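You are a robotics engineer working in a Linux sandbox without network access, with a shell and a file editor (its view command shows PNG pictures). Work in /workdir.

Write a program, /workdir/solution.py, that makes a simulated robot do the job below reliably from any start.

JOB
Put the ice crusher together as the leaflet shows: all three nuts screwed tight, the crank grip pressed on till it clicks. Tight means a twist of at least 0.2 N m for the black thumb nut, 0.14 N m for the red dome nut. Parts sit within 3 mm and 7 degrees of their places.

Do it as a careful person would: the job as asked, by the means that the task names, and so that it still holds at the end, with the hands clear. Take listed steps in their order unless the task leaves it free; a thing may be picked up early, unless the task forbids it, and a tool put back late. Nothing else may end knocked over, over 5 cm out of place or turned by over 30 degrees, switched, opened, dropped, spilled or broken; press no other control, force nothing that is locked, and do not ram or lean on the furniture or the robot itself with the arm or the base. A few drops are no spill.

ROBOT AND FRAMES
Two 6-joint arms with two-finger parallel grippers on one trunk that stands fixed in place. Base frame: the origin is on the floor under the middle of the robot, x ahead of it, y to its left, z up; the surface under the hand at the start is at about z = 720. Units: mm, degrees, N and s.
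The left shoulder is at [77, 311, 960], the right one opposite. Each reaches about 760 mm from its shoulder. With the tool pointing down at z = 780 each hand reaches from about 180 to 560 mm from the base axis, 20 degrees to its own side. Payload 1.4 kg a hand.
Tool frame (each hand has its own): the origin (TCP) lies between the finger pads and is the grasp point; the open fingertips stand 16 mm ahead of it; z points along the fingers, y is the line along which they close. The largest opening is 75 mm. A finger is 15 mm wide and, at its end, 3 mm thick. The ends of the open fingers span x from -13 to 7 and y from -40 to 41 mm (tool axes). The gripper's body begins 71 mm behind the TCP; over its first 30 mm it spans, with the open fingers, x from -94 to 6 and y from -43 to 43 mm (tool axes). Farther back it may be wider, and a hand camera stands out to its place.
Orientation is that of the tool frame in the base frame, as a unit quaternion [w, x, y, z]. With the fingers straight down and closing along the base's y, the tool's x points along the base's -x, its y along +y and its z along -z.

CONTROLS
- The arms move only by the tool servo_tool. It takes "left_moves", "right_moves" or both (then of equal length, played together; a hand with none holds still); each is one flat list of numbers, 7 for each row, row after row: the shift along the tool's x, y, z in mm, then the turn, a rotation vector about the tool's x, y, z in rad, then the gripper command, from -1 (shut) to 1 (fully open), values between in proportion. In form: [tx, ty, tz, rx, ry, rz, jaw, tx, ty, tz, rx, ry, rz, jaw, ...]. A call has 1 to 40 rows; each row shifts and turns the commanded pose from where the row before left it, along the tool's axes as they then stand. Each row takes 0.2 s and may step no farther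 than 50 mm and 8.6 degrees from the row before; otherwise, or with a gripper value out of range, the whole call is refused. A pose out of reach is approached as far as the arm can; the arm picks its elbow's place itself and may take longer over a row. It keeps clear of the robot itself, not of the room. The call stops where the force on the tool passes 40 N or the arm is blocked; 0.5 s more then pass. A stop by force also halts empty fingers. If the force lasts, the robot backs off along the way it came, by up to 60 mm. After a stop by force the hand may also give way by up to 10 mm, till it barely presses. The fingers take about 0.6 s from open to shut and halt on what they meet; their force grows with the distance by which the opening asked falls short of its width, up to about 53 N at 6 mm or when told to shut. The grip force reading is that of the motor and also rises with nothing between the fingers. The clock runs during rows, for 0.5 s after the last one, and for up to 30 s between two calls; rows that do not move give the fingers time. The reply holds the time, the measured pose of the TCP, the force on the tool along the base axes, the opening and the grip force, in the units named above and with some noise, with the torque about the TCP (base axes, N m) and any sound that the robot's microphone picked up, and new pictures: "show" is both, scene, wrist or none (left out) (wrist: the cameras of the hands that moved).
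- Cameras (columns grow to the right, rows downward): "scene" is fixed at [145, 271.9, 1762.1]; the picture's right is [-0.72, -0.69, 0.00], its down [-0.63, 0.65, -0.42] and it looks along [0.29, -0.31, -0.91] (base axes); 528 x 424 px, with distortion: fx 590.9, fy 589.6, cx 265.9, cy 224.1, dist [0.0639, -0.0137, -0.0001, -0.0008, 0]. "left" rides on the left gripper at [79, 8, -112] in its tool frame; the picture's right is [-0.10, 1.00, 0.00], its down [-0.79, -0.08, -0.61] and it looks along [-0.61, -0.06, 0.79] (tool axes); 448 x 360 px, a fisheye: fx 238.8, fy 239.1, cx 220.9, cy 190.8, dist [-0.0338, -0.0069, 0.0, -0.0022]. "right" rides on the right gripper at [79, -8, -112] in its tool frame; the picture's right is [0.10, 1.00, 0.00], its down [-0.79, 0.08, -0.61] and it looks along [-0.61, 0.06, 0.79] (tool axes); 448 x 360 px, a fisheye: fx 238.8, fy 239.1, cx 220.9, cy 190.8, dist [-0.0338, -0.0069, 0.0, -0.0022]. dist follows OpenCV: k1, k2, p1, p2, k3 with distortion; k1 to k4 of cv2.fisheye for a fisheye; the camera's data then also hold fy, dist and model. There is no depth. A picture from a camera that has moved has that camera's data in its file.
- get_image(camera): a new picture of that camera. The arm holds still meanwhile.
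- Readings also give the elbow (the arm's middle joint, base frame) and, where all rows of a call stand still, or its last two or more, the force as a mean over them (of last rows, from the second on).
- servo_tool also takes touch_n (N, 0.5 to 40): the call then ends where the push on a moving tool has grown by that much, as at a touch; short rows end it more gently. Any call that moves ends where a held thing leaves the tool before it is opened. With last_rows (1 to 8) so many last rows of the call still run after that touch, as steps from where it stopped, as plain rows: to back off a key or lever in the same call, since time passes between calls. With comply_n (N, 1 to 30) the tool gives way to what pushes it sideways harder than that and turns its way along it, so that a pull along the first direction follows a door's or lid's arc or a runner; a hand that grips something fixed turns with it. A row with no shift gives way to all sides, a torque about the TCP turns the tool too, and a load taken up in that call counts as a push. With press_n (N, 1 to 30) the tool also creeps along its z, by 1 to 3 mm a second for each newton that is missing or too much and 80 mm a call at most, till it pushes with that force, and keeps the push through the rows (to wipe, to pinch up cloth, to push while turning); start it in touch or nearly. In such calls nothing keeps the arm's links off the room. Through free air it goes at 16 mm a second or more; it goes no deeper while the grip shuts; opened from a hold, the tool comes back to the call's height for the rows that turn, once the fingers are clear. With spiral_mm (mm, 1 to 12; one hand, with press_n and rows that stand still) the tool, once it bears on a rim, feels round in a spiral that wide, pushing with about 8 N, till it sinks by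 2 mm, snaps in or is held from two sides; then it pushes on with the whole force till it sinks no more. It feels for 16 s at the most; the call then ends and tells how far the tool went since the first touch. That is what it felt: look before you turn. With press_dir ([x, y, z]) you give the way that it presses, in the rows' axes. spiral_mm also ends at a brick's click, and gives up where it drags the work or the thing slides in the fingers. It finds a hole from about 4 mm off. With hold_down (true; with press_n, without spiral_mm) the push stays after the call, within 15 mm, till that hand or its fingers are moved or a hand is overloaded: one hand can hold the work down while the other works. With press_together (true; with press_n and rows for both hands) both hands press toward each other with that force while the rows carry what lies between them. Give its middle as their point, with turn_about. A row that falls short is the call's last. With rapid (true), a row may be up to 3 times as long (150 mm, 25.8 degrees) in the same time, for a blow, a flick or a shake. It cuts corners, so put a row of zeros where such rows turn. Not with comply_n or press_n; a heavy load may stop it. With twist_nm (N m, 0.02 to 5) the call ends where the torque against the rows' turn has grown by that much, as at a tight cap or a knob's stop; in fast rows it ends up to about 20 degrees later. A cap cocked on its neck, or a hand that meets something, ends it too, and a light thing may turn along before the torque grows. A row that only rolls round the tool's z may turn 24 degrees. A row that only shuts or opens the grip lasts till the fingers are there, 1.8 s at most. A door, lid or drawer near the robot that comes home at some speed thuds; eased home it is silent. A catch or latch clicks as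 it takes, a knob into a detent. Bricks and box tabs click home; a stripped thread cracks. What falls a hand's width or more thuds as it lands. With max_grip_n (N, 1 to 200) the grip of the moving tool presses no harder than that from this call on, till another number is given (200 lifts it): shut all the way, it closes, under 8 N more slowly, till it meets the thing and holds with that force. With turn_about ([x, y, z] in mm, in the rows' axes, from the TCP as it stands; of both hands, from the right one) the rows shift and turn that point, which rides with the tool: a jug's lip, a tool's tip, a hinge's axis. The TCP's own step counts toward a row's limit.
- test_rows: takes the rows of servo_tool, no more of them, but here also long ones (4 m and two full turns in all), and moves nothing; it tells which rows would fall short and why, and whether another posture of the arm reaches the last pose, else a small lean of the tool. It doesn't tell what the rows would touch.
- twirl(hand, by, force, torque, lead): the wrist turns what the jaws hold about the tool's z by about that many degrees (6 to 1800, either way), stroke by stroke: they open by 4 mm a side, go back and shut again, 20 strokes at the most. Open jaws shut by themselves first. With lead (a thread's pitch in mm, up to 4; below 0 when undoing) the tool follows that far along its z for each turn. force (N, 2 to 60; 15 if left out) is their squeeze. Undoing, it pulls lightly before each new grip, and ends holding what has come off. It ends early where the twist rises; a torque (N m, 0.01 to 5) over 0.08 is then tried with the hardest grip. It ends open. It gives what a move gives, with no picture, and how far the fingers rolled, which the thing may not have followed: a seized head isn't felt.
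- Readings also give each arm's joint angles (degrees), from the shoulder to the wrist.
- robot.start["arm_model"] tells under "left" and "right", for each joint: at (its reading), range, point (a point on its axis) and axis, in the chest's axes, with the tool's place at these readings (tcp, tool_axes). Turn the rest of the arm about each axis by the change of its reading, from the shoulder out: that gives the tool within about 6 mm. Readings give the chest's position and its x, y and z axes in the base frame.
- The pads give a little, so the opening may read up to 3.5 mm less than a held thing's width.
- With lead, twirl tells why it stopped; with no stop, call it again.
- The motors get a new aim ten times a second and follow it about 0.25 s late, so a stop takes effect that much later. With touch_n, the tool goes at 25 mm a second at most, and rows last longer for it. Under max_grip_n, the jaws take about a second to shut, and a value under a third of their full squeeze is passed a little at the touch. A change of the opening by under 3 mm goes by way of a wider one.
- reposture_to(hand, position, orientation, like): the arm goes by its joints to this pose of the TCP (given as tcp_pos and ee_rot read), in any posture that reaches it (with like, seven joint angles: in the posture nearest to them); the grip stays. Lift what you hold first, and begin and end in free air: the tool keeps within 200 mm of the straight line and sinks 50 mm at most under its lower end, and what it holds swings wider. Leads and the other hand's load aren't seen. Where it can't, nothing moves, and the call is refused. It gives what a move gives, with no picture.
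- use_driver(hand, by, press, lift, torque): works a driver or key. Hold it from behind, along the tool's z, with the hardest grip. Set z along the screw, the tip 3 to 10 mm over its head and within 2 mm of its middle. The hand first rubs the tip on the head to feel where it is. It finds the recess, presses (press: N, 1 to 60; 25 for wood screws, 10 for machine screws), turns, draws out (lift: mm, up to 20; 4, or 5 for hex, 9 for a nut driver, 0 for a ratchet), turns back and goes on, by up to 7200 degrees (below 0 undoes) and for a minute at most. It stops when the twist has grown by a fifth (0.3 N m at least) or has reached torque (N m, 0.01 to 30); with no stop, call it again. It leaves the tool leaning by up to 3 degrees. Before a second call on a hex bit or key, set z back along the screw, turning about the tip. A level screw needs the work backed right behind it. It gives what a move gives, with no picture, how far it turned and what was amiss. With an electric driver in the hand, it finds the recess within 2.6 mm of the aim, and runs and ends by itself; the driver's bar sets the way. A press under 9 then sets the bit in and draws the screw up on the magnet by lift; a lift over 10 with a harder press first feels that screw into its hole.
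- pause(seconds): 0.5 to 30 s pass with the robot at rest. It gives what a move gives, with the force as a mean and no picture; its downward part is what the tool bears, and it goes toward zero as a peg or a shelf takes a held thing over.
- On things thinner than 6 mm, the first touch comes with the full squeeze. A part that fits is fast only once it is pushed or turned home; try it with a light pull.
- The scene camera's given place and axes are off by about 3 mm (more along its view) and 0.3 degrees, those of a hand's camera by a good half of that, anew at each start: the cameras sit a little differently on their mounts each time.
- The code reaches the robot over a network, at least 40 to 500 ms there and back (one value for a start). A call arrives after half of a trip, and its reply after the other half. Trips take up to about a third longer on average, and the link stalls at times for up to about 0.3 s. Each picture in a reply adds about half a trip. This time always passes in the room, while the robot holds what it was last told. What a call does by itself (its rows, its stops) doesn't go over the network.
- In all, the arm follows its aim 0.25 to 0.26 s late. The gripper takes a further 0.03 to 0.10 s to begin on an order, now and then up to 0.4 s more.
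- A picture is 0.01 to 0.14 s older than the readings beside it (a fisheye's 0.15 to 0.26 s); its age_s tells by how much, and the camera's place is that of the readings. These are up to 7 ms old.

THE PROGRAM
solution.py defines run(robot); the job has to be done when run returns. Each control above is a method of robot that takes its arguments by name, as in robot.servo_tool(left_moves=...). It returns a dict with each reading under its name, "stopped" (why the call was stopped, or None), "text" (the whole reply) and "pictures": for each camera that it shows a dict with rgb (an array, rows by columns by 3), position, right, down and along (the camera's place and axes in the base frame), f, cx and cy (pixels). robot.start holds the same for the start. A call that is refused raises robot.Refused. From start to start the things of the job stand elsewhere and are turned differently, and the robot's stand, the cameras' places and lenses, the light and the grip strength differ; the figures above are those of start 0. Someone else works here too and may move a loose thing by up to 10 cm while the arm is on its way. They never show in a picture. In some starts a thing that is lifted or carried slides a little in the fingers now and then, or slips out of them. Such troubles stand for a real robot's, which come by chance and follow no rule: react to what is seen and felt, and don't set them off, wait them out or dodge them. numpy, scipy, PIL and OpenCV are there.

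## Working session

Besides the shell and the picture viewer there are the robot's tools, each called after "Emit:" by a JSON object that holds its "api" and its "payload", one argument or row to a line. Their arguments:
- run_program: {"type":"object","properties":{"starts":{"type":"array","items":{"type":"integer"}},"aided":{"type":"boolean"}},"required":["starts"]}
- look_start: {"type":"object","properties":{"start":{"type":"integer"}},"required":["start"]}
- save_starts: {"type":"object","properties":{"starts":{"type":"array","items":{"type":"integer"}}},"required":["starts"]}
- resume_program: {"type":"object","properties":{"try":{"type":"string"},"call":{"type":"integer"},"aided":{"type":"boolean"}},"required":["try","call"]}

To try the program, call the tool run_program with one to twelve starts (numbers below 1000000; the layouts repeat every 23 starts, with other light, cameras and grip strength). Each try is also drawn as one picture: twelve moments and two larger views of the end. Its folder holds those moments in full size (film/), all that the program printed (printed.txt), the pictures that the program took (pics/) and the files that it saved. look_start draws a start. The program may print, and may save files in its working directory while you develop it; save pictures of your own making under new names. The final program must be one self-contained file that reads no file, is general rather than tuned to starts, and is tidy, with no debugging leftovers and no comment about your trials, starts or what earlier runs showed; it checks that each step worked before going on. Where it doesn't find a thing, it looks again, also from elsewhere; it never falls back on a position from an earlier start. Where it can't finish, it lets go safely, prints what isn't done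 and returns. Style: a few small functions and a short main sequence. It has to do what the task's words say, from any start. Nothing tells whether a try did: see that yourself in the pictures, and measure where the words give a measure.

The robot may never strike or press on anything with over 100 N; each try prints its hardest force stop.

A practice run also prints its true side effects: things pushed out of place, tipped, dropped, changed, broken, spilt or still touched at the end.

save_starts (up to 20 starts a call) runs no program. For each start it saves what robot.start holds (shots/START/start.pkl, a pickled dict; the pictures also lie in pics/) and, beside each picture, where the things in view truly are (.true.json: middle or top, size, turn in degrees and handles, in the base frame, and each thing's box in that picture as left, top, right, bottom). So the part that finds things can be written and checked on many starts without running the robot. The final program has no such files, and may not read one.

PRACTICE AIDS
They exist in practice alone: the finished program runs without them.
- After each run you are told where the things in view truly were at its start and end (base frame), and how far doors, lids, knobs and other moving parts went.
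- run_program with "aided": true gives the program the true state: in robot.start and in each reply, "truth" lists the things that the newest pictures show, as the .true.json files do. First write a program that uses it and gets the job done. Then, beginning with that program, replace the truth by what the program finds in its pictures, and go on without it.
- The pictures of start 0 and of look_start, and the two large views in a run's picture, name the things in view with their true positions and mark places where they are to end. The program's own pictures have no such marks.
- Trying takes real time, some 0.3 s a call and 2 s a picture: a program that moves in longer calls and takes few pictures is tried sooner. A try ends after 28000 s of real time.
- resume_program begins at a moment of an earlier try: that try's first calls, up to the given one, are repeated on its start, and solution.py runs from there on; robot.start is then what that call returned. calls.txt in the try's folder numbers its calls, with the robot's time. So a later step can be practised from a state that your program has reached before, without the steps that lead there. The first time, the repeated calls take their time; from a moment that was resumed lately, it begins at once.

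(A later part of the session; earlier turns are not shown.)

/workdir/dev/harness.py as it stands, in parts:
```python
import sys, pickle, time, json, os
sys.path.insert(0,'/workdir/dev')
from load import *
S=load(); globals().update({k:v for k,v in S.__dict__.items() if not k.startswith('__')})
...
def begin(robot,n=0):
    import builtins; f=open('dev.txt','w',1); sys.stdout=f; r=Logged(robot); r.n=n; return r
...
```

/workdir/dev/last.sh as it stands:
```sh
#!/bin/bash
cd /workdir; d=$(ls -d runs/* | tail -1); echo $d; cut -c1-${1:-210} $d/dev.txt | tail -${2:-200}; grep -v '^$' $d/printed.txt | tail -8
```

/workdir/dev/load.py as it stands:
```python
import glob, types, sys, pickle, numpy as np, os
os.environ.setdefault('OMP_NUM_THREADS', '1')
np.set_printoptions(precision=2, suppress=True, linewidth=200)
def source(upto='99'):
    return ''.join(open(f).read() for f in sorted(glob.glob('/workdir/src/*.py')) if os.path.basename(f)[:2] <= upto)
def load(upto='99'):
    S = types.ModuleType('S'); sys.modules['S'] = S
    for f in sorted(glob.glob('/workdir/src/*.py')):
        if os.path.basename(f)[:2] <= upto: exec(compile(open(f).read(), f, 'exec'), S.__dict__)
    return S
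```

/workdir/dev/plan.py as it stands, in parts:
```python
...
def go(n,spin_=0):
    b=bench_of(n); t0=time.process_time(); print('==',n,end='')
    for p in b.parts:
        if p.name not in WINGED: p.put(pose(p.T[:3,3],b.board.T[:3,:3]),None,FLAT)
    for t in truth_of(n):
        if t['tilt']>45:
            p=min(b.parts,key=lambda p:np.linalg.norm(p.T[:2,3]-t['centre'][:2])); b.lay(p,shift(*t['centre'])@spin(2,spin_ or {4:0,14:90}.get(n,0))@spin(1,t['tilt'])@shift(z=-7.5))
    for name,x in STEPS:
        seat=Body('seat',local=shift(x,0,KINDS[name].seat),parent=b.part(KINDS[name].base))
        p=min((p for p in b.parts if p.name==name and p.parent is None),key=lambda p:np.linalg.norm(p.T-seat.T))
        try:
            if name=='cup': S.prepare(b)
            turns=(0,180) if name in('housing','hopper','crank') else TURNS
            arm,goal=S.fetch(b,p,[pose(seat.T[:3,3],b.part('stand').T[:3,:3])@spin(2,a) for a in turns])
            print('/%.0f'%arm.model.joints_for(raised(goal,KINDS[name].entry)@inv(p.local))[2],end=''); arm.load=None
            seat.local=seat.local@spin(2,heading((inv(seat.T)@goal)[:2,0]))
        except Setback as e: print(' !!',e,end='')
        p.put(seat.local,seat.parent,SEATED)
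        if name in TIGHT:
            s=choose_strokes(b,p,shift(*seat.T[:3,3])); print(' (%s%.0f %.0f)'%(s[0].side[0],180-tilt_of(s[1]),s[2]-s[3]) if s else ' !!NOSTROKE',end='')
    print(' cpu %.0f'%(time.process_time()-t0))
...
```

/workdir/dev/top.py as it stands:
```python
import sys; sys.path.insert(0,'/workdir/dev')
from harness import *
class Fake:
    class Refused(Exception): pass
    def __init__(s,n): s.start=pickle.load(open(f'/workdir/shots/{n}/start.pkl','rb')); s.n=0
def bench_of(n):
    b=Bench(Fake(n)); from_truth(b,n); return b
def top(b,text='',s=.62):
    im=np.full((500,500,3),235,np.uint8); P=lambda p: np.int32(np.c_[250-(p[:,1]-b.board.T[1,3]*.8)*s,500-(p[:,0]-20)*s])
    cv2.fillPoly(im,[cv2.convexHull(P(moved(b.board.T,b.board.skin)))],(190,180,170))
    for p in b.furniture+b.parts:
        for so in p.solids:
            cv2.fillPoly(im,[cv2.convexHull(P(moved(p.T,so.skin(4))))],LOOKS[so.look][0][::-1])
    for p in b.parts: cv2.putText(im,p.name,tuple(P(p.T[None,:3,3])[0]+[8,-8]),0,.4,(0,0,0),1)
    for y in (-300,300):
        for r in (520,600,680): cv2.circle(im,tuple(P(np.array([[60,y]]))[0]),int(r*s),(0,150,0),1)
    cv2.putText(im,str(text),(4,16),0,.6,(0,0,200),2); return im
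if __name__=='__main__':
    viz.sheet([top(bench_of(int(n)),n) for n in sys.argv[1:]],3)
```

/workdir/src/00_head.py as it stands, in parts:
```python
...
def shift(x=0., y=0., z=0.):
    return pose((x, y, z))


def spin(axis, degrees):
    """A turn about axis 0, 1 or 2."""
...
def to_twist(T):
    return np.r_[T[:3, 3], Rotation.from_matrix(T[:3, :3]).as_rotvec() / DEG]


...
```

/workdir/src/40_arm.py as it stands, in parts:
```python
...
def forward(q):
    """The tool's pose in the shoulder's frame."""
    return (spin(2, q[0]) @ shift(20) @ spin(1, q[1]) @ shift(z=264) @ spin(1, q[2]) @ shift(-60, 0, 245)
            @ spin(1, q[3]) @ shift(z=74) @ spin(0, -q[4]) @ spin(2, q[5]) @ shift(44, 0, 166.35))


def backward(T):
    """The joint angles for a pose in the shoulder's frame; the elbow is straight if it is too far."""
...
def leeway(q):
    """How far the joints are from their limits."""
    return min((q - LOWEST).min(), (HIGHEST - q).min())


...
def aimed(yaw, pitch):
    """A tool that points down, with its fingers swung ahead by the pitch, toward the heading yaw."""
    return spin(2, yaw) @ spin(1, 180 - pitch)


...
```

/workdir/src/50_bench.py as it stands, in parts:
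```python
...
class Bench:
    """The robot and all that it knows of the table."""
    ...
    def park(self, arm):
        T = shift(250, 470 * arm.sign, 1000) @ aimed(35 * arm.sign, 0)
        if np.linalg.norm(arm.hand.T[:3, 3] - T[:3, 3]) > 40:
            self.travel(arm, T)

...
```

```bash
cd /workdir; sed -i 's/{4:0,14:90}/{4:177,14:-66}/' dev/plan.py; (python3 dev/plan.py 4 5 6 8 9 10 11 14 0 1 2 > tmp/a.txt 2>&1 &  python3 dev/plan.py 15 16 17 19 22 3 7 12 13 18 20 21 > tmp/b.txt 2>&1; wait); cat tmp/a.txt tmp/b.txt | sed 's/ J3 /,/g'
```

```text
== 4 rotor:l15,94 DOWN [295 14 729] tilt 0 crank:l15,106 DOWN [320 77 729] tilt 0 DRAG [432 64] -90 ('right', 30, array([32., 37., 97., 17., -5.,  9.]), array([ 37.,  35., 101.,  15.,   4.,  -7.]))
 grip:r30,67 DOWN [251 -38 729] tilt 0 cup:l15,143/88 housing:l15,112/71 bush:l30,84/89 ring:l30,127 DOWN [295 196 729] tilt 0 ring:r42,92/94 rotor:l30,130/80 hopper:r30,117/71 !! no hand can take the nut (l15 140) !! no hand can take the nut (r15 155) lid:l30,99/91 crank:l30,137/83 !! no hand can take the dome (l30 125) grip:l15,107/71 cpu 46
== 5 cup:l30,61/85 housing:l30,109/71 bush:l42,122/86 ring:r42,82/92 rotor:r42,77/72 hopper:r42,103/88 nut:l30,69/92 (l15 120) nut:r150,95 DOWN [362 35 741] tilt 90 nut:r120,107 DOWN [362 35 741] tilt 90 nut:r120,107 DOWN [362 35 741] tilt 90 nut:r120,107 DOWN [362 35 741] tilt 90 nut:r120,107 DOWN [362 35 741] tilt 90 !! no hand can take the nut to its place (r15 130) lid:l42,98/89 crank:l30,92/62 dome:r30,107 DOWN [345 14 729] tilt 0 dome:l30,123/64 (l42 115) grip:l30,142/73 cpu 77
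== 6 dome:r30,128 DOWN [311 -257 729] tilt 0 cup:r15,67/101 housing:r30,58/95 !! no hand can take the bush ring:r42,68/126 rotor:r30,70/91 hopper:r30,129/107 nut:r42,132/101 (r15 90) !! no hand can take the nut (r15 200) lid:r15,152/81 crank:r15,107/80 dome:r15,145/78 (r15 125) grip:r15,72/85 cpu 35
== 8 cup:r30,65/119 housing:l52,70/77 bush:r42,73/114 ring:l42,133/79 rotor:r30,127/85 hopper:r15,148/85 nut:r30,147/127 (r15 200) !! no hand can take the nut (r15 135) lid:l52,96/87 crank:r42,98/107 dome:r30,116/98 (r30 140) grip:r15,53/90 cpu 32
== 9 cup:l30,127/73 housing:l42,109/79 bush:r42,121/90 ring:r30,66/83 rotor:r42,104/82 hopper:r30,101/79 !! no hand can take the nut (l15 105) nut:r30,117/95 (r15 165) lid:r30,146/72 crank:r30,114/67 dome:l42,81/76 (r42 115) grip:r42,87/96 cpu 33
== 10 cup:r30,93/79 housing:l30,112/71 bush:l42,92/86 ring:r52,64/105 rotor:r42,108/72 hopper:r42,103/88 !! no hand can take the nut (l15 120) nut:r30,66/88 (r15 130) lid:l42,98/89 crank:r42,124/79 dome:l30,84/64 (l42 115) grip:l42,84/70 cpu 43
== 11 rotor:r42,96 DOWN [401 40 729] tilt 0 DRAG [492 14] -110 ('left', 30, array([-22.,  54.,  65.,  31.,   4.,  -6.]), array([-24.,  42.,  88.,  20.,  -6.,  10.]))
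 bush:l52,29 DOWN [401 -90 729] tilt 0 cup:l30,107/84 housing:l30,66/66 bush:r42,125/78 ring:r52,68/103 rotor:r42,114/69 hopper:r42,84/85 nut:l30,109/79 (l15 65) !! no hand can take the nut (r15 150) lid:l42,79/86 crank:r52,110/96 dome:r42,147/78 (l42 110) grip:l42,114/84 cpu 40
== 14 cup:l30,120/85 housing:l30,109/71 bush:l42,79/86 ring:r42,81/92 rotor:l42,85/74 hopper:r42,103/88 !! no hand can take the nut (l15 120) nut:r30,117/88 (r15 130) lid:l42,98/89 crank:l42,139/83 dome:l42,87/86 (l42 115) grip:r52,69/81 cpu 30
== 0 cup:l30,94/85 housing:l30,109/71 bush:l42,85/86 ring:r42,121/92 rotor:l42,57/74 hopper:r42,103/88 nut:l30,126/92 (l15 120) nut:r30,126/88 (r15 130) lid:l42,98/89 crank:r52,146/85 dome:l42,90/86 (l42 115) grip:l42,85/93 cpu 22
== 1 cup:r30,66/90 housing:l42,111/82 bush:l42,126/76 ring:l42,153/87 rotor:l42,107/67 hopper:r30,101/79 nut:l52,36/114 (l15 105) nut:r30,66/95 (r15 165) lid:l42,94/78 crank:r30,118/67 dome:r30,128/69 (r42 115) grip:l42,120/86 cpu 34
== 2 cup:l30,138/85 housing:l30,109/71 bush:r42,114/81 ring:r42,62/92 rotor:l42,123/78 hopper:r42,103/88 nut:r52,130/70 (l15 120) nut:r30,135/88 (r15 130) lid:l30,91/67 crank:l30,120/62 dome:l30,122/64 (l42 115) grip:r42,65/89 cpu 24
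== 15 crank:l30,96 DOWN [409 -14 729] tilt 0 DRAG [492 14] 90 ('left', 30, array([-24.,  55.,  65.,  31.,   7., -12.]), array([-22.,  39.,  92.,  24., -18.,  34.]))
 cup:l30,107/82 housing:l30,76/67 bush:l30,150/60 ring:l42,146/95 rotor:l42,148/75 hopper:r42,84/87 nut:r30,123/84 (r15 115) nut:r52,58/68 (l15 115) lid:l42,76/86 !! no hand can take the crank dome:r42,86/78 (l42 110) grip:r30,95/75 cpu 33
== 16 cup:l30,135/85 housing:l30,109/71 bush:l30,119/64 ring:r42,132/92 rotor:l42,75/74 hopper:r42,103/88 nut:l30,112/92 (l15 120) nut:r52,73/117 (r15 130) lid:l42,98/89 !! no hand can take the crank dome:l42,109/86 (l42 115) grip:l42,96/70 cpu 34
== 17 cup:r15,90/106 housing:r42,71/123 bush:r15,89/84 ring:r42,87/130 rotor:r30,83/95 hopper:r15,119/94 nut:r15,85/106 (r15 195) nut:r15,128/82 (r15 95) lid:r15,152/87 crank:r42,152/115 !! no hand can take the dome (r15 140) grip:r30,115 DOWN [293 -275 729] tilt 0 grip:r15,148/68 cpu 24
== 19 rotor:l30,112 DOWN [401 -64 729] tilt 0 nut:r30,88 DOWN [401 66 729] tilt 0 crank:l30,86 DOWN [416 119 729] tilt 0 DRAG [507 64] -110 ('right', 42, array([ 36.,  60.,  65.,  23., -28.,  36.]), array([ 31.,  41., 102.,  -3.,  16., -18.]))
 cup:l42,64/105 housing:l30,66/70 bush:l30,135/66 ring:l42,143/98 rotor:l42,109/79 hopper:r42,94/71 nut:l30,119/81 (l15 65) nut:r30,75/77 (r30 130) lid:l42,76/90 crank:l30,124 DOWN [401 -145 729] tilt 0 crank:r52,142/82 dome:r52,129/80 (l42 115) grip:l30,147/64 cpu 58
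== 22 cup:l15,127/58 housing:l30,129/71 bush:r42,124/81 ring:r42,46/92 rotor:r52,67/89 hopper:r42,103/88 nut:l42,55/109 (l15 120) !! no hand can take the nut (r15 130) lid:l30,97/67 !! no hand can take the crank dome:l30,97/64 (l42 115) grip:r30,100/76 cpu 30
== 3 cup:r15,83/101 housing:r42,64/105 bush:r30,140/99 ring:r42,106/126 rotor:r30,126/91 hopper:r30,117/107 nut:r30,151/93 (r15 90) nut:r30,76/121 (r15 200) lid:r15,152/81 crank:r15,132/80 !! no hand can take the dome (r15 125) grip:r15,106/85 cpu 21
== 7 cup:r30,78/121 housing:r42,75/100 bush:r15,132/80 ring:r42,125/127 rotor:r30,74/88 hopper:r15,132/90 nut:r30,136/94 (r15 100) nut:r15,80/108 (r15 195) lid:r15,154/83 crank:r15,118/82 dome:r30,151/101 (r15 130) grip:r30,129 DOWN [327 -201 729] tilt 0 grip:r15,137/89 cpu 32
== 12 cup:r30,65/90 housing:l42,111/82 bush:l42,83/76 ring:r42,98/101 rotor:l52,79/82 hopper:r30,101/79 nut:r30,53/60 (l15 105) nut:r15,139/70 (r15 165) lid:r30,135/72 crank:l42,110/74 dome:r30,130/69 (r42 115) grip:l30,100/63 cpu 33
== 13 cup:r42,64/93 housing:l42,97/65 bush:r52,60/92 ring:r42,116/87 rotor:r52,58/82 hopper:r42,95/84 nut:l30,70/66 (l30 90) nut:r30,153/79 (r30 95) lid:r42,148/78 crank:r52,139/85 dome:r42,139/76 (r52 110) grip:l42,130/71 cpu 22
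== 18 cup:l42,66/102 housing:l30,109/71 bush:r42,72/81 ring:r52,72/105 rotor:r42,112/68 hopper:r42,86/86 nut:l30,82/92 (l15 120) nut:r30,142/88 (r15 130) lid:l42,98/89 crank:l42,116/83 dome:r42,125/81 (l42 115) grip:l30,148/73 cpu 20
== 20 nut:r15,79 DOWN [327 -201 729] tilt 0 cup:r15,73/102 housing:r42,75/100 bush:r30,77/101 ring:r42,74/127 rotor:r42,70/108 hopper:r15,121/87 nut:r30,50/94 (r15 100) nut:r15,137/108 (r15 195) lid:r30,119 DOWN [271 -257 729] tilt 0 lid:r15,152/83 crank:r15,118/82 dome:r15,140/80 (r15 130) grip:r30,78/85 cpu 31
== 21 grip:l42,43 DOWN [345 40 729] tilt 0 cup:l30,133/85 housing:l30,109/71 bush:r42,135/81 ring:r52,53/105 rotor:r42,112/72 hopper:r42,103/88 nut:l15,112/66 (l15 120) nut:r30,71/88 (r15 130) lid:l30,99/67 crank:l42,126/83 dome:l30,138/64 (l42 115) grip:l30,127/73 cpu 36
```

```bash
cd /workdir; cat > solution.py <<'E'
import sys; sys.path.insert(0,'/workdir/dev')
from harness import *
def run(robot):
    robot=begin(robot); b=S.Bench(robot); rng=np.random.default_rng(1); out=[]
    for arm in b.arms:
        b.board.put(shift(422,14,720)@spin(2,-90),None,FLAT); b.park(arm)
    n=0
    while n<260:
        arm=b.arms[n%2]; y=rng.uniform(-120,250)*arm.sign if n<200 else rng.uniform(250,420)*arm.sign
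        z=rng.choice([735,735,735,760,800]); yaw=rng.uniform(-150,150); pitch=rng.uniform(-45,52)
        P=lambda x: shift(x,y,z)@aimed(yaw,pitch); q=lambda x: backward(inv(arm.model.shoulder)@P(x))
        if min(leeway(q(x)) for x in (300,250,200,170))<2: continue
        n+=1; rows=[]; here=forward(arm.command)
        for there in [forward(a) for a in np.linspace(arm.command,q(300),5)[1:]]+[inv(arm.model.shoulder)@P(x) for x in np.arange(290,139,-5)]:
            s=to_twist(inv(here)@there); rows+=[*s[:3],*s[3:]*DEG,.3]; here=there
        r=robot.test_rows(**{arm.side+'_moves':rows})
        out.append(dict(side=arm.side,y=y,z=z,yaw=yaw,pitch=pitch,text=r['text'],free=[leeway(q(x)) for x in np.arange(290,139,-5)]))
        if n<6: print(out[-1]['text'])
    pickle.dump(out,open('probe.pkl','wb'))
E
```

```text
(no output)
```

Emit:
{"api": "run_program", "payload": {
  "starts": [23],
  "aided": true
}}

```text
start 23: the program ran to its end; ended at 96 s after 264 calls; force stops 0; side effects: none; picture: runs/026_start23/film.png
truly, at the start (base frame, mm): crusher stand middle [482.0, 14.0, 803.0], turned -90.0 degrees; steel catch cup middle [540.0, 184.0, 763.0], turned 3.0 degrees; red mill housing middle [467.0, 259.0, 792.0], turned 0.0 degrees; brass bush middle [618.0, 175.0, 726.0], turned -36.0 degrees; toothed ring middle [326.0, 73.0, 748.0], turned 4.0 degrees; toothed rotor middle [596.0, 11.0, 769.0], turned -100.0 degrees; white hopper middle [467.0, -231.0, 754.0], turned 0.0 degrees; blue hopper lid middle [347.0, -151.0, 741.0], turned 180.0 degrees; crank arm middle [263.0, -52.0, 738.0], turned 124.0 degrees; black thumb nut middle [333.0, -17.0, 736.0], turned -151.0 degrees; black thumb nut middle [427.0, 160.0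, 736.0], turned 49.0 degrees; red dome nut middle [236.0, -173.0, 730.0], turned 64.0 degrees; black crank grip middle [587.0, 120.0, 737.0], turned -174.0 degrees; crusher parts board middle [422.0, 14.0, 724.0], turned -90.0 degrees; teal t-shirt middle [490.0, 478.0, 734.0]
truly, at the end (base frame, mm): crusher stand middle [482.0, 14.0, 803.0], turned -90.0 degrees; steel catch cup middle [540.0, 184.0, 763.0], turned 3.0 degrees; red mill housing middle [467.0, 259.0, 792.0], turned 0.0 degrees; brass bush middle [618.0, 175.0, 726.0], turned -36.0 degrees; toothed ring middle [326.0, 73.0, 748.0], turned 4.0 degrees; toothed rotor middle [596.0, 11.0, 769.0], turned -100.0 degrees; white hopper middle [467.0, -231.0, 754.0], turned 0.0 degrees; blue hopper lid middle [347.0, -151.0, 741.0], turned 180.0 degrees; crank arm middle [263.0, -52.0, 738.0], turned 124.0 degrees; black thumb nut middle [333.0, -17.0, 736.0], turned -151.0 degrees; black thumb nut middle [427.0, 160.0, 736.0], turned 49.0 degrees; red dome nut middle [236.0, -173.0, 730.0], turned 64.0 degrees; black crank grip middle [587.0, 120.0, 737.0], turned -174.0 degrees; folded teal t-shirt middle [402.0, -485.0, 749.0], turned 1.0 degrees; folded teal t-shirt middle [397.0, -467.0, 729.0], turned -1.0 degrees; teal t-shirt middle [490.0, 478.0, 734.0]
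```

```bash
cd /workdir; dev/last.sh 700 30
```

```text
runs/026_start23
left hand would fall short: row 18, 19, 20, 21, 22, 23, 24, 25, 26, 27, 28, 29, 30, 31, 32, 33, 34, 35 (row 18: the arm would meet the robot's body; short by 4.0 mm and 0.0 degrees; no clear posture reaches the last pose from here)
right hand would fall short: row 4, 5, 6, 7, 8, 9, 10, 11, 12, 13, 14, 15, 16, 17, 18, 19, 20, 21, 22, 23, 24, 25, 26, 27, 28, 29, 30, 31, 32, 33, 34, 35 (row 4: the arm would meet the robot's body; short by 23.0 mm and 2.0 degrees; no clear posture reaches the last pose from here)
left hand would fall short: row 15, 16, 17, 18, 19, 20, 21, 22, 23, 24, 25, 26, 27, 28, 29, 30, 31, 32, 33, 34, 35 (row 15: the arm would meet the robot's body; short by 6.0 mm and 0.0 degrees; no clear posture reaches the last pose from here)
right hand would fall short: row 31, 32, 33, 34, 35 (row 31: the arm would meet the robot's body; short by 4.0 mm and 0.0 degrees; no clear posture reaches the last pose from here; it does with the tool turned by [-3.0, 15.0, 0.0] degrees about the base axes)
left hand would fall short: row 11, 12, 13, 14, 15, 16, 17, 18, 19, 20, 21, 22, 23, 24, 25, 26, 27, 28, 29, 30, 31, 32, 33, 34, 35 (row 11: the arm would meet the robot's body; short by 3.0 mm and 0.0 degrees; no clear posture reaches the last pose from here)
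```

```bash
cd /workdir; ls; wc -l src/*; ls dev; ls runs | tail -20
```

```text
dev
pics
runs
shots
solution.py
src
start0
tmp
   88 src/00_head.py
  159 src/10_solids.py
   89 src/20_parts.py
  219 src/30_vision.py
  221 src/40_arm.py
  148 src/50_bench.py
  228 src/60_plan.py
  380 src/70_hands.py
  188 src/80_find.py
  143 src/90_main.py
 1863 total
__pycache__
base0.py
boxfit.py
ed.py
exp.py
exp2.py
harness.py
kin0.py
last.sh
load.py
models0.py
mont.py
ovl.py
plan.py
probe_head.py
t_arc.py
t_arm.py
t_arm2.py
t_c2.py
t_c3.py
t_c4.py
t_c5.py
t_col.py
t_crank.py
t_det.py
t_det2.py
t_det3.py
t_det4.py
t_det5.py
t_det6.py
t_drift.py
t_finger.py
t_finger2.py
t_geom.py
t_hand.py
t_hex.py
t_l.py
t_mount.py
t_sag.py
t_show.py
t_stiff.py
t_trunk.py
t_trunk2.py
t_trunk3.py
t_v.py
t_v2.py
t_world.py
tl.py
top.py
tr.py
tune.py
viz.py
018_start23
019_start23
020_start23
021_start23
022_start23
023_start23
024_start23
025_start11
025_start14
025_start16
025_start17
025_start19
025_start22
025_start25
025_start38
025_start4
025_start5
025_start6
025_start8
026_start23
```

```bash
cd /workdir; cat src/00_head* src/10_solids* src/20_parts*
```

```text
"""Puts the ice crusher together in the leaflet's order.

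The motors' readings are some degrees off, so every pose that matters is measured: models of the parts are
fitted to the edges in the pictures, together with the cameras' own poses.  Units: mm, degrees, N.
"""
import collections
import contextlib
import copy
import itertools

import cv2
import numpy as np
from scipy import ndimage
from scipy.spatial import ConvexHull, cKDTree
from scipy.spatial.transform import Rotation

DEG = np.pi / 180
UP = np.array([0., 0., 1.])


class Setback(Exception):
    """A step did not work out."""


# ---------------------------------------------------------------- poses (4 x 4 matrices)

def pose(position=(0, 0, 0), turn=np.eye(3)):
    T = np.eye(4)
    T[:3, :3], T[:3, 3] = turn, position
    return T


def shift(x=0., y=0., z=0.):
    return pose((x, y, z))


def spin(axis, degrees):
    """A turn about axis 0, 1 or 2."""
    T, (i, j) = np.eye(4), ((1, 2), (2, 0), (0, 1))[axis]
    T[i, i] = T[j, j] = np.cos(degrees * DEG)
    T[j, i] = np.sin(degrees * DEG)
    T[i, j] = -T[j, i]
    return T


def inv(T):
    return pose(-T[:3, :3].T @ T[:3, 3], T[:3, :3].T)


def moved(T, points):
    return points @ T[:3, :3].T + T[:3, 3]


def from_twist(v):
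    """The pose of a shift (mm) and a rotation vector (degrees)."""
    return pose(v[:3], cv2.Rodrigues(np.asarray(v[3:], float) * DEG)[0])


def to_twist(T):
    return np.r_[T[:3, 3], Rotation.from_matrix(T[:3, :3]).as_rotvec() / DEG]


def adjoint(T):
    """Takes a small twist from the frame T to the frame in which T is given."""
    return np.block([[T[:3, :3], np.cross(T[:3, 3], T[:3, :3].T).T * DEG], [np.zeros((3, 3)), T[:3, :3]]])


def unit(v):
    return v / (np.linalg.norm(v, axis=-1, keepdims=True) + 1e-12)


def tilt_of(T):
    return np.arccos(np.clip(T[2, 2], -1, 1)) / DEG


def heading(v):
    return np.arctan2(v[1], v[0]) / DEG


def wrap(degrees, period=360):
    return (degrees + period / 2) % period - period / 2


def firmness(*sigmas):
    """The information matrix of six standard deviations."""
    return np.diag(1 / np.array(sigmas, float) ** 2)


# ---------------------------------------------------------------- shapes

# How each material looks from above and from the side.
LOOKS = {'wood': ((150, 125, 95), (115, 90, 60)), 'mat': ((76, 87, 95), (115, 88, 55)),
         'red': ((150, 48, 48), (100, 26, 26)), 'blue': ((42, 62, 160), (24, 34, 105)),
         'white': ((185, 185, 185), (128, 130, 130)), 'black': ((50, 50, 52), (24, 24, 25)),
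         'brass': ((150, 112, 30), (95, 68, 16)), 'steel': ((175, 178, 186), (84, 85, 92)),
         'thread': ((175, 178, 186), (135, 137, 143)), 'hole': ((35, 35, 35), (35, 35, 35)),
         'hand': ((48, 48, 50), (40, 40, 42)), 'paper': ((165, 162, 160), (150, 148, 146))}


class Lathe:
    """A solid of revolution; its outline (radius, height) runs outward, upward and back."""

    def __init__(self, look, outline, at=(0, 0)):
        self.look, self.at, self.outline = look, np.array([*at, 0.]), np.array(outline, float)
        self.start, self.run = self.outline[:-1], np.diff(self.outline, axis=0)
        self.normal = unit(np.c_[self.run[:, 1], -self.run[:, 0]])

    def hit(self, eye, rays):
        """Distance and surface normal at which each ray from the eye enters."""
        e, (nr, nz) = eye - self.at, self.normal.T
        c, dz = (self.normal * self.start).sum(1) - nz * e[2], nz * rays[:, 2:]
        A = nr ** 2 * (rays[:, :2] ** 2).sum(1, keepdims=True) - dz ** 2
        B = nr ** 2 * (rays[:, :2] @ e[:2])[:, None] + c * dz
        root = np.sqrt(np.maximum(B * B - A * (nr ** 2 * (e[:2] @ e[:2]) - c ** 2), 0))
        t = (-B - np.where(nr < 0, -root, root)) / (A + 1e-15)
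        x, y, z = (e[k] + t * rays[:, k:k + 1] for k in range(3))
        r, z = np.sqrt(x * x + y * y) - self.start[:, 0], z - self.start[:, 1]
        along = (r * self.run[:, 0] + z * self.run[:, 1]) / (self.run ** 2).sum(1)
        t = np.where((along >= 0) & (along <= 1) & (abs(r * nr + z * nz) < .05) & (t > 0), t, np.inf)
        k = np.arange(len(rays)), t.argmin(1)
        return t[k], np.c_[unit(np.c_[x[k], y[k]]) * nr[k[1], None], nz[k[1]]]

    def edges(self, eye, gap):
        """Points and tangents along the rims and the flanks' outlines."""
        points, tangents, e = [], [], eye - self.at
        for r, z in np.unique(self.outline[self.outline[:, 0] > 0], axis=0):
            a = np.linspace(0, 2 * np.pi, int(np.clip(2 * np.pi * r / gap, 8, 90)), endpoint=False)
            points.append(np.c_[r * np.cos(a), r * np.sin(a), 0 * a + z])
            tangents.append(np.c_[-np.sin(a), np.cos(a), 0 * a])
        for (r, z), (dr, dz), (nr, nz) in zip(self.start, self.run, self.normal):
            cos = (r - nz / nr * (e[2] - z)) / np.hypot(*e[:2]) if dz > 0 else 2
            for a in np.arctan2(e[1], e[0]) + np.array([-1, 1]) * np.arccos(cos) if abs(cos) < 1 else ():
                out = np.array([np.cos(a), np.sin(a), 0])
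                s = spaced(np.hypot(dr, dz), gap)
                points.append((r + s * dr) * out + (z + s * dz) * UP)
                tangents.append(0 * s + unit(dr * out + dz * UP))
        return np.vstack(points) + self.at, np.vstack(tangents)

    def skin(self, gap):
        """Points on the surface."""
        rims = np.vstack([self.outline] + [a + spaced(np.hypot(*d), gap) * d for a, d in zip(self.start, self.run)
                                           if np.hypot(*d) > 1.5 * gap])
        turns = [np.linspace(0, 2 * np.pi, int(2 * np.pi * r / gap) + 4, endpoint=False) for r, _ in rims]
        return np.vstack([np.c_[r * np.cos(a), r * np.sin(a), 0 * a + z] for (r, z), a in zip(rims, turns)]) + self.at


class Hull:
    """A convex solid, given by its corners."""

    def __init__(self, look, corners):
        hull = ConvexHull(np.array(corners, float))
        self.look, self.planes = look, np.unique(hull.equations.round(6), axis=0)
        self.corners = hull.points[hull.vertices]
        self.faces, normals = hull.points[hull.simplices], hull.equations[:, :3]
        self.lines = [np.delete(self.faces[i], k, 0) for i, near in enumerate(hull.neighbors)
                      for k, j in enumerate(near) if j > i and normals[i] @ normals[j] < .995]

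    def hit(self, eye, rays):
        slope = rays @ self.planes[:, :3].T + 1e-12
        t = -(self.planes[:, :3] @ eye + self.planes[:, 3]) / slope
        enter, leave = np.where(slope < 0, t, -np.inf), np.where(slope > 0, t, np.inf).min(1)
        first = enter.max(1)
        return np.where((first < leave) & (first > 0), first, np.inf), self.planes[enter.argmax(1), :3]

    def edges(self, eye, gap):
        points = [a + spaced(np.linalg.norm(b - a), gap) * (b - a) for a, b in self.lines]
        return np.vstack(points), np.vstack([0 * p + unit(b - a) for p, (a, b) in zip(points, self.lines)])

    def skin(self, gap):
        points = []
        for face in self.faces:
            n = int(np.linalg.norm(face - face[[1, 2, 0]], axis=1).max() / gap) + 1
            i, j = np.triu_indices(n + 1)
            points.append(np.c_[i, j - i, n - j] / n @ face)
        return thinned(np.vstack([self.corners, *points]), gap)

    def distance(self, points):
        """How far points lie outside (a little less off the corners)."""
        return (points @ self.planes[:, :3].T + self.planes[:, 3]).max(-1)


def thinned(points, gap):
    return points[np.unique((points / gap).round(), axis=0, return_index=True)[1]]


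def spaced(length, gap):
    n = int(np.clip(length / gap, 1, 60))
    return (np.arange(n)[:, None] + .5) / n


def box(look, x, y, z):
    return Hull(look, list(itertools.product(x, y, z)))


def prism(look, sides, across, z, at=(0, 0), phase=0):
    """A regular prism, so much across its flats, with a corner at the angle phase."""
    a, r = (np.arange(sides) * 360 / sides + phase) * DEG, across / 2 / np.cos(np.pi / sides)
    return Hull(look, [(at[0] + r * np.cos(t), at[1] + r * np.sin(t), h) for t in a for h in z])


def tube(look, inner, outer, low, high, at=(0, 0)):
    bore = [(inner, low)] if inner else []
    return Lathe(look, [(inner, low), (outer, low), (outer, high), (inner, high)] + bore, at)


class Body:
    """A frame, maybe with a shape, that hangs from a parent; belief and info are the prior on its local pose."""

    def __init__(self, name, solids=(), local=np.eye(4), parent=None, info=None, gap=4):
        self.name = name
        self.reshape(solids, gap)
        self.put(local, parent, info)

    def reshape(self, solids, gap=7):
        self.solids = list(solids)
        self.skin = np.vstack([s.skin(gap) for s in solids] or [np.zeros((1, 3))])
        self.middle = (self.skin.min(0) + self.skin.max(0)) / 2
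        self.radius = np.linalg.norm(self.skin - self.middle, axis=1).max() + 4

    def put(self, local, parent=None, info=None):
        self.local, self.belief, self.parent, self.info = local, local, parent, info

    @property
    def T(self):
        return self.local if self.parent is None else self.parent.T @ self.local

    def chain(self):
        return [self] + (self.parent.chain() if self.parent else [])


def cast(bodies, eye, rays):
    """What the rays meet: distance, index of the body (-1 for none) and the colour to expect."""
    depth, index = np.full(len(rays), np.inf), np.full(len(rays), -1)
    colour = np.tile(np.array(LOOKS['wood'][0], float), (len(rays), 1))
    for i, body in enumerate(bodies):
        T = body.T
        centre = moved(T, body.middle) - eye
        near = np.flatnonzero(centre @ centre - np.maximum(rays @ centre, 0) ** 2 < body.radius ** 2)
        for solid in body.solids if len(near) else ():
            t, normal = solid.hit(moved(inv(T), eye), rays[near] @ T[:3, :3])
            first = t < depth[near]
            top, side = np.array(LOOKS[solid.look], float)
            depth[near[first]], index[near[first]] = t[first], i
            colour[near[first]] = side + np.clip(normal[first] @ T[2, :3], 0, 1)[:, None] * (top - side)
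    return depth, index, colour


# ---------------------------------------------------------------- the parts, each with its foot at the origin

TABLE, BOARD = 720, 729                 # heights
STUD, PIN = 78.2, 62.4                  # from the shaft to a stud and to the crank's pin
SIDES = (-1, 1)


def hole(radius, top, at=(0, 0)):
    return tube('hole', 0, radius, top - 1, top + .05, at)


def bore(radius, top=1):
    """A hole that shows from below too."""
    return tube('hole', 0, radius, -.05, top + .05)


def wings(look, low, high):
    return [solid for s in SIDES for solid in (box(look, (32 * s, 91.3 * s), (-12, 12), (low, high)),
                                               hole(3.3, high, (s * STUD, 0)))]


def post(x):
    return [tube('steel', 0, 9, 13, 111.7, (x, 0)), tube('steel', 0, 2.8, 111.7, 133, (x, 0)),
            tube('thread', 0, 2.8, 133, 146.5, (x, 0))]


SHAPES = {
    'board': [box('mat', (-298, 298), (-147.5, 147.5), (0, 9))],
    'stand': [box('red', (-99.3, 99.3), (-59.3, 59.3), (0, 14.5)), tube('black', 27, 29.5, 14.5, 21.6),
              *post(-STUD), *post(STUD)],
    'cup': [Lathe('steel', [(0, 0), (25, 0), (28.9, 68.3), (25.7, 68.3), (22, 3), (0, 3)]), hole(22, 3)],
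    'housing': [tube('red', 29.8, 34.1, 0, 33.8), tube('red', 0, 10, 0, 6), box('red', (-31, 31), (-4, 4), (0, 5.5)),
                tube('steel', 0, 4, 6, 116), tube('thread', 0, 3, 116, 125.5), *wings('red', 22, 33.8)],
    'bush': [tube('brass', 0, 10, 0, 11.7), bore(4, 11.7)],
    'ring': [tube('steel', 23.3, 29.4, 0, 39)],
    'rotor': [Lathe('steel', [(0, 0), (16, 0), (16, 20), (9.5, 27), (9.6, 87.5), (0, 87.5)]),
              tube('steel', 0, 7.3, 87.5, 97.7), bore(4.1, 97.7)],
    'hopper': [Lathe('white', [(30.3, 0), (34, 0), (34, 11.2), (42.7, 35.4), (42.7, 49.5), (39, 49.5), (39, 35.4),
                               (30.3, 11.2), (30.3, 0)]), *wings('white', 0, 11.2)],
    'lid': [Lathe('blue', [(0, 0), (38, 0), (38, 4.7), (44, 4.7), (44, 8.6), (16.8, 8.6), (16.8, 23.7), (0, 23.7)]),
            hole(10.3, 23.7)],
    'crank': [tube('steel', 0, 12.4, 0, 9.8), prism('hole', 6, 13.8, (8.8, 9.85), phase=30),
              box('steel', (10, 70.8), (-5.7, 5.7), (2, 8.2)), tube('steel', 0, 2.6, 8.2, 22, (PIN, 0))],
    'nut': [tube('black', 0, 7.4, 0, 4), tube('black', 0, 12.5, 4, 14.6), bore(3.1, 14.6)],
    'dome': [Lathe('red', [(0, 0), (12.2, 0), (12.2, 14.8), (8.1, 18.3), (0, 20)]), bore(3.1)],
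    'grip': [Lathe('black', [(0, 0), (7.4, 0), (7.4, 11), (11.1, 19.3), (11.1, 31), (6, 33.3), (0, 33.8)])],
}

# weight; the pinch's width, its distance from the axis and heights for the fingertips; the part beneath and the seat's
# height on it; and heights over that seat at which the part first touches, clears all and is let go.
Kind = collections.namedtuple('Kind', 'weight width aside tips base seat entry clear release')
KINDS = {
    'stand': Kind(0, 18, 0, (45, 70), None, 0, 0, 0, 0),
    'cup': Kind(1.3, 57, 0, (48,), 'stand', 16, 5.6, 8, 0),
    'housing': Kind(2.9, 8, 0, (62, 78), 'stand', 90, 34.5, 35, 0),
    'bush': Kind(.3, 20, 0, (2.5,), 'housing', 6, 120, 120, 52),
    'ring': Kind(2.7, 59, 0, (26,), 'housing', 3.5, 30.5, 122, 12),
    'rotor': Kind(2.6, 19, 0, (42, 58), 'housing', 18, 108, 108, 0),
    'hopper': Kind(.8, 4, 41, (38,), 'stand', 124, 22.5, 92, 0),
    'nut': Kind(.2, 25, 0, (3.5,), 'stand', 135.5, 11.3, 12, 6),
    'lid': Kind(.5, 33.5, 0, (11,), 'rotor', 60, 27.5, 48, 0),
    'crank': Kind(.6, 24.8, 0, (2.5,), 'rotor', 88, 9.7, 20, 0),
    'dome': Kind(.2, 24.4, 0, (3.5,), 'housing', 116.5, 9.3, 10, 6.3),
    'grip': Kind(.1, 22, 0, (16,), 'crank', 10.5, 11.3, 12, 0),
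}

# The leaflet's order, with each seat's place along the part beneath.
STEPS = (('cup', 0), ('housing', 0), ('bush', 0), ('ring', 0), ('rotor', 0), ('hopper', 0), ('nut', -STUD), ('nut', STUD),
         ('lid', 0), ('crank', 0), ('dome', 0), ('grip', PIN))


def finger(s):
    """The three convex pieces of a finger whose pad lies at y = 0."""
    tip = [(6.8, 0, 13.7), (6.8, 2.3, 13.7), (.4, 0, 15.8), (.4, 2.3, 15.8), (-8, 0, 12)]
    waist = [(-28.7, .4, -14), (-28.7, 2.4, -14), (6.8, 0, -12.8), (6.8, 7.2, -12.8)]
    knee = [(-44, 1.8, -31), (-44, 6, -31), (-44, 1.8, -70), (-44, 24.3, -70), (-44, 20, -51.6)]
    front = [(8.7, 21, -51.6), (8.7, 24.3, -70), (8.7, 2, -70)]
    heel = [(-94, 2, -57), (-94, 2, -70), (-94, 20, -70), (-94, 20, -60)]
    return [Hull('hand', np.array(c) * [1, s, 1]) for c in (tip + waist, waist + knee + front, knee + heel)]


def hand_body(s):
    """Palm, motors and camera of the left (1) or right (-1) hand."""
    camera = [(x, 8 * s + y, z) for y in (-15, 15) for x, z in ((65, -118), (88, -100), (104, -121), (81, -139))]
    return [box('hand', (-96, 8), (-46, 46), (-86, -63)), prism('hand', 8, 64, (-150, -86), (-44, 0)),
            prism('hand', 8, 160, (-230, -150), (-44, 0)), box('hand', (-14, 85), (8 * s - 5, 8 * s + 5), (-140, -126)),
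            Hull('hand', camera)]
```

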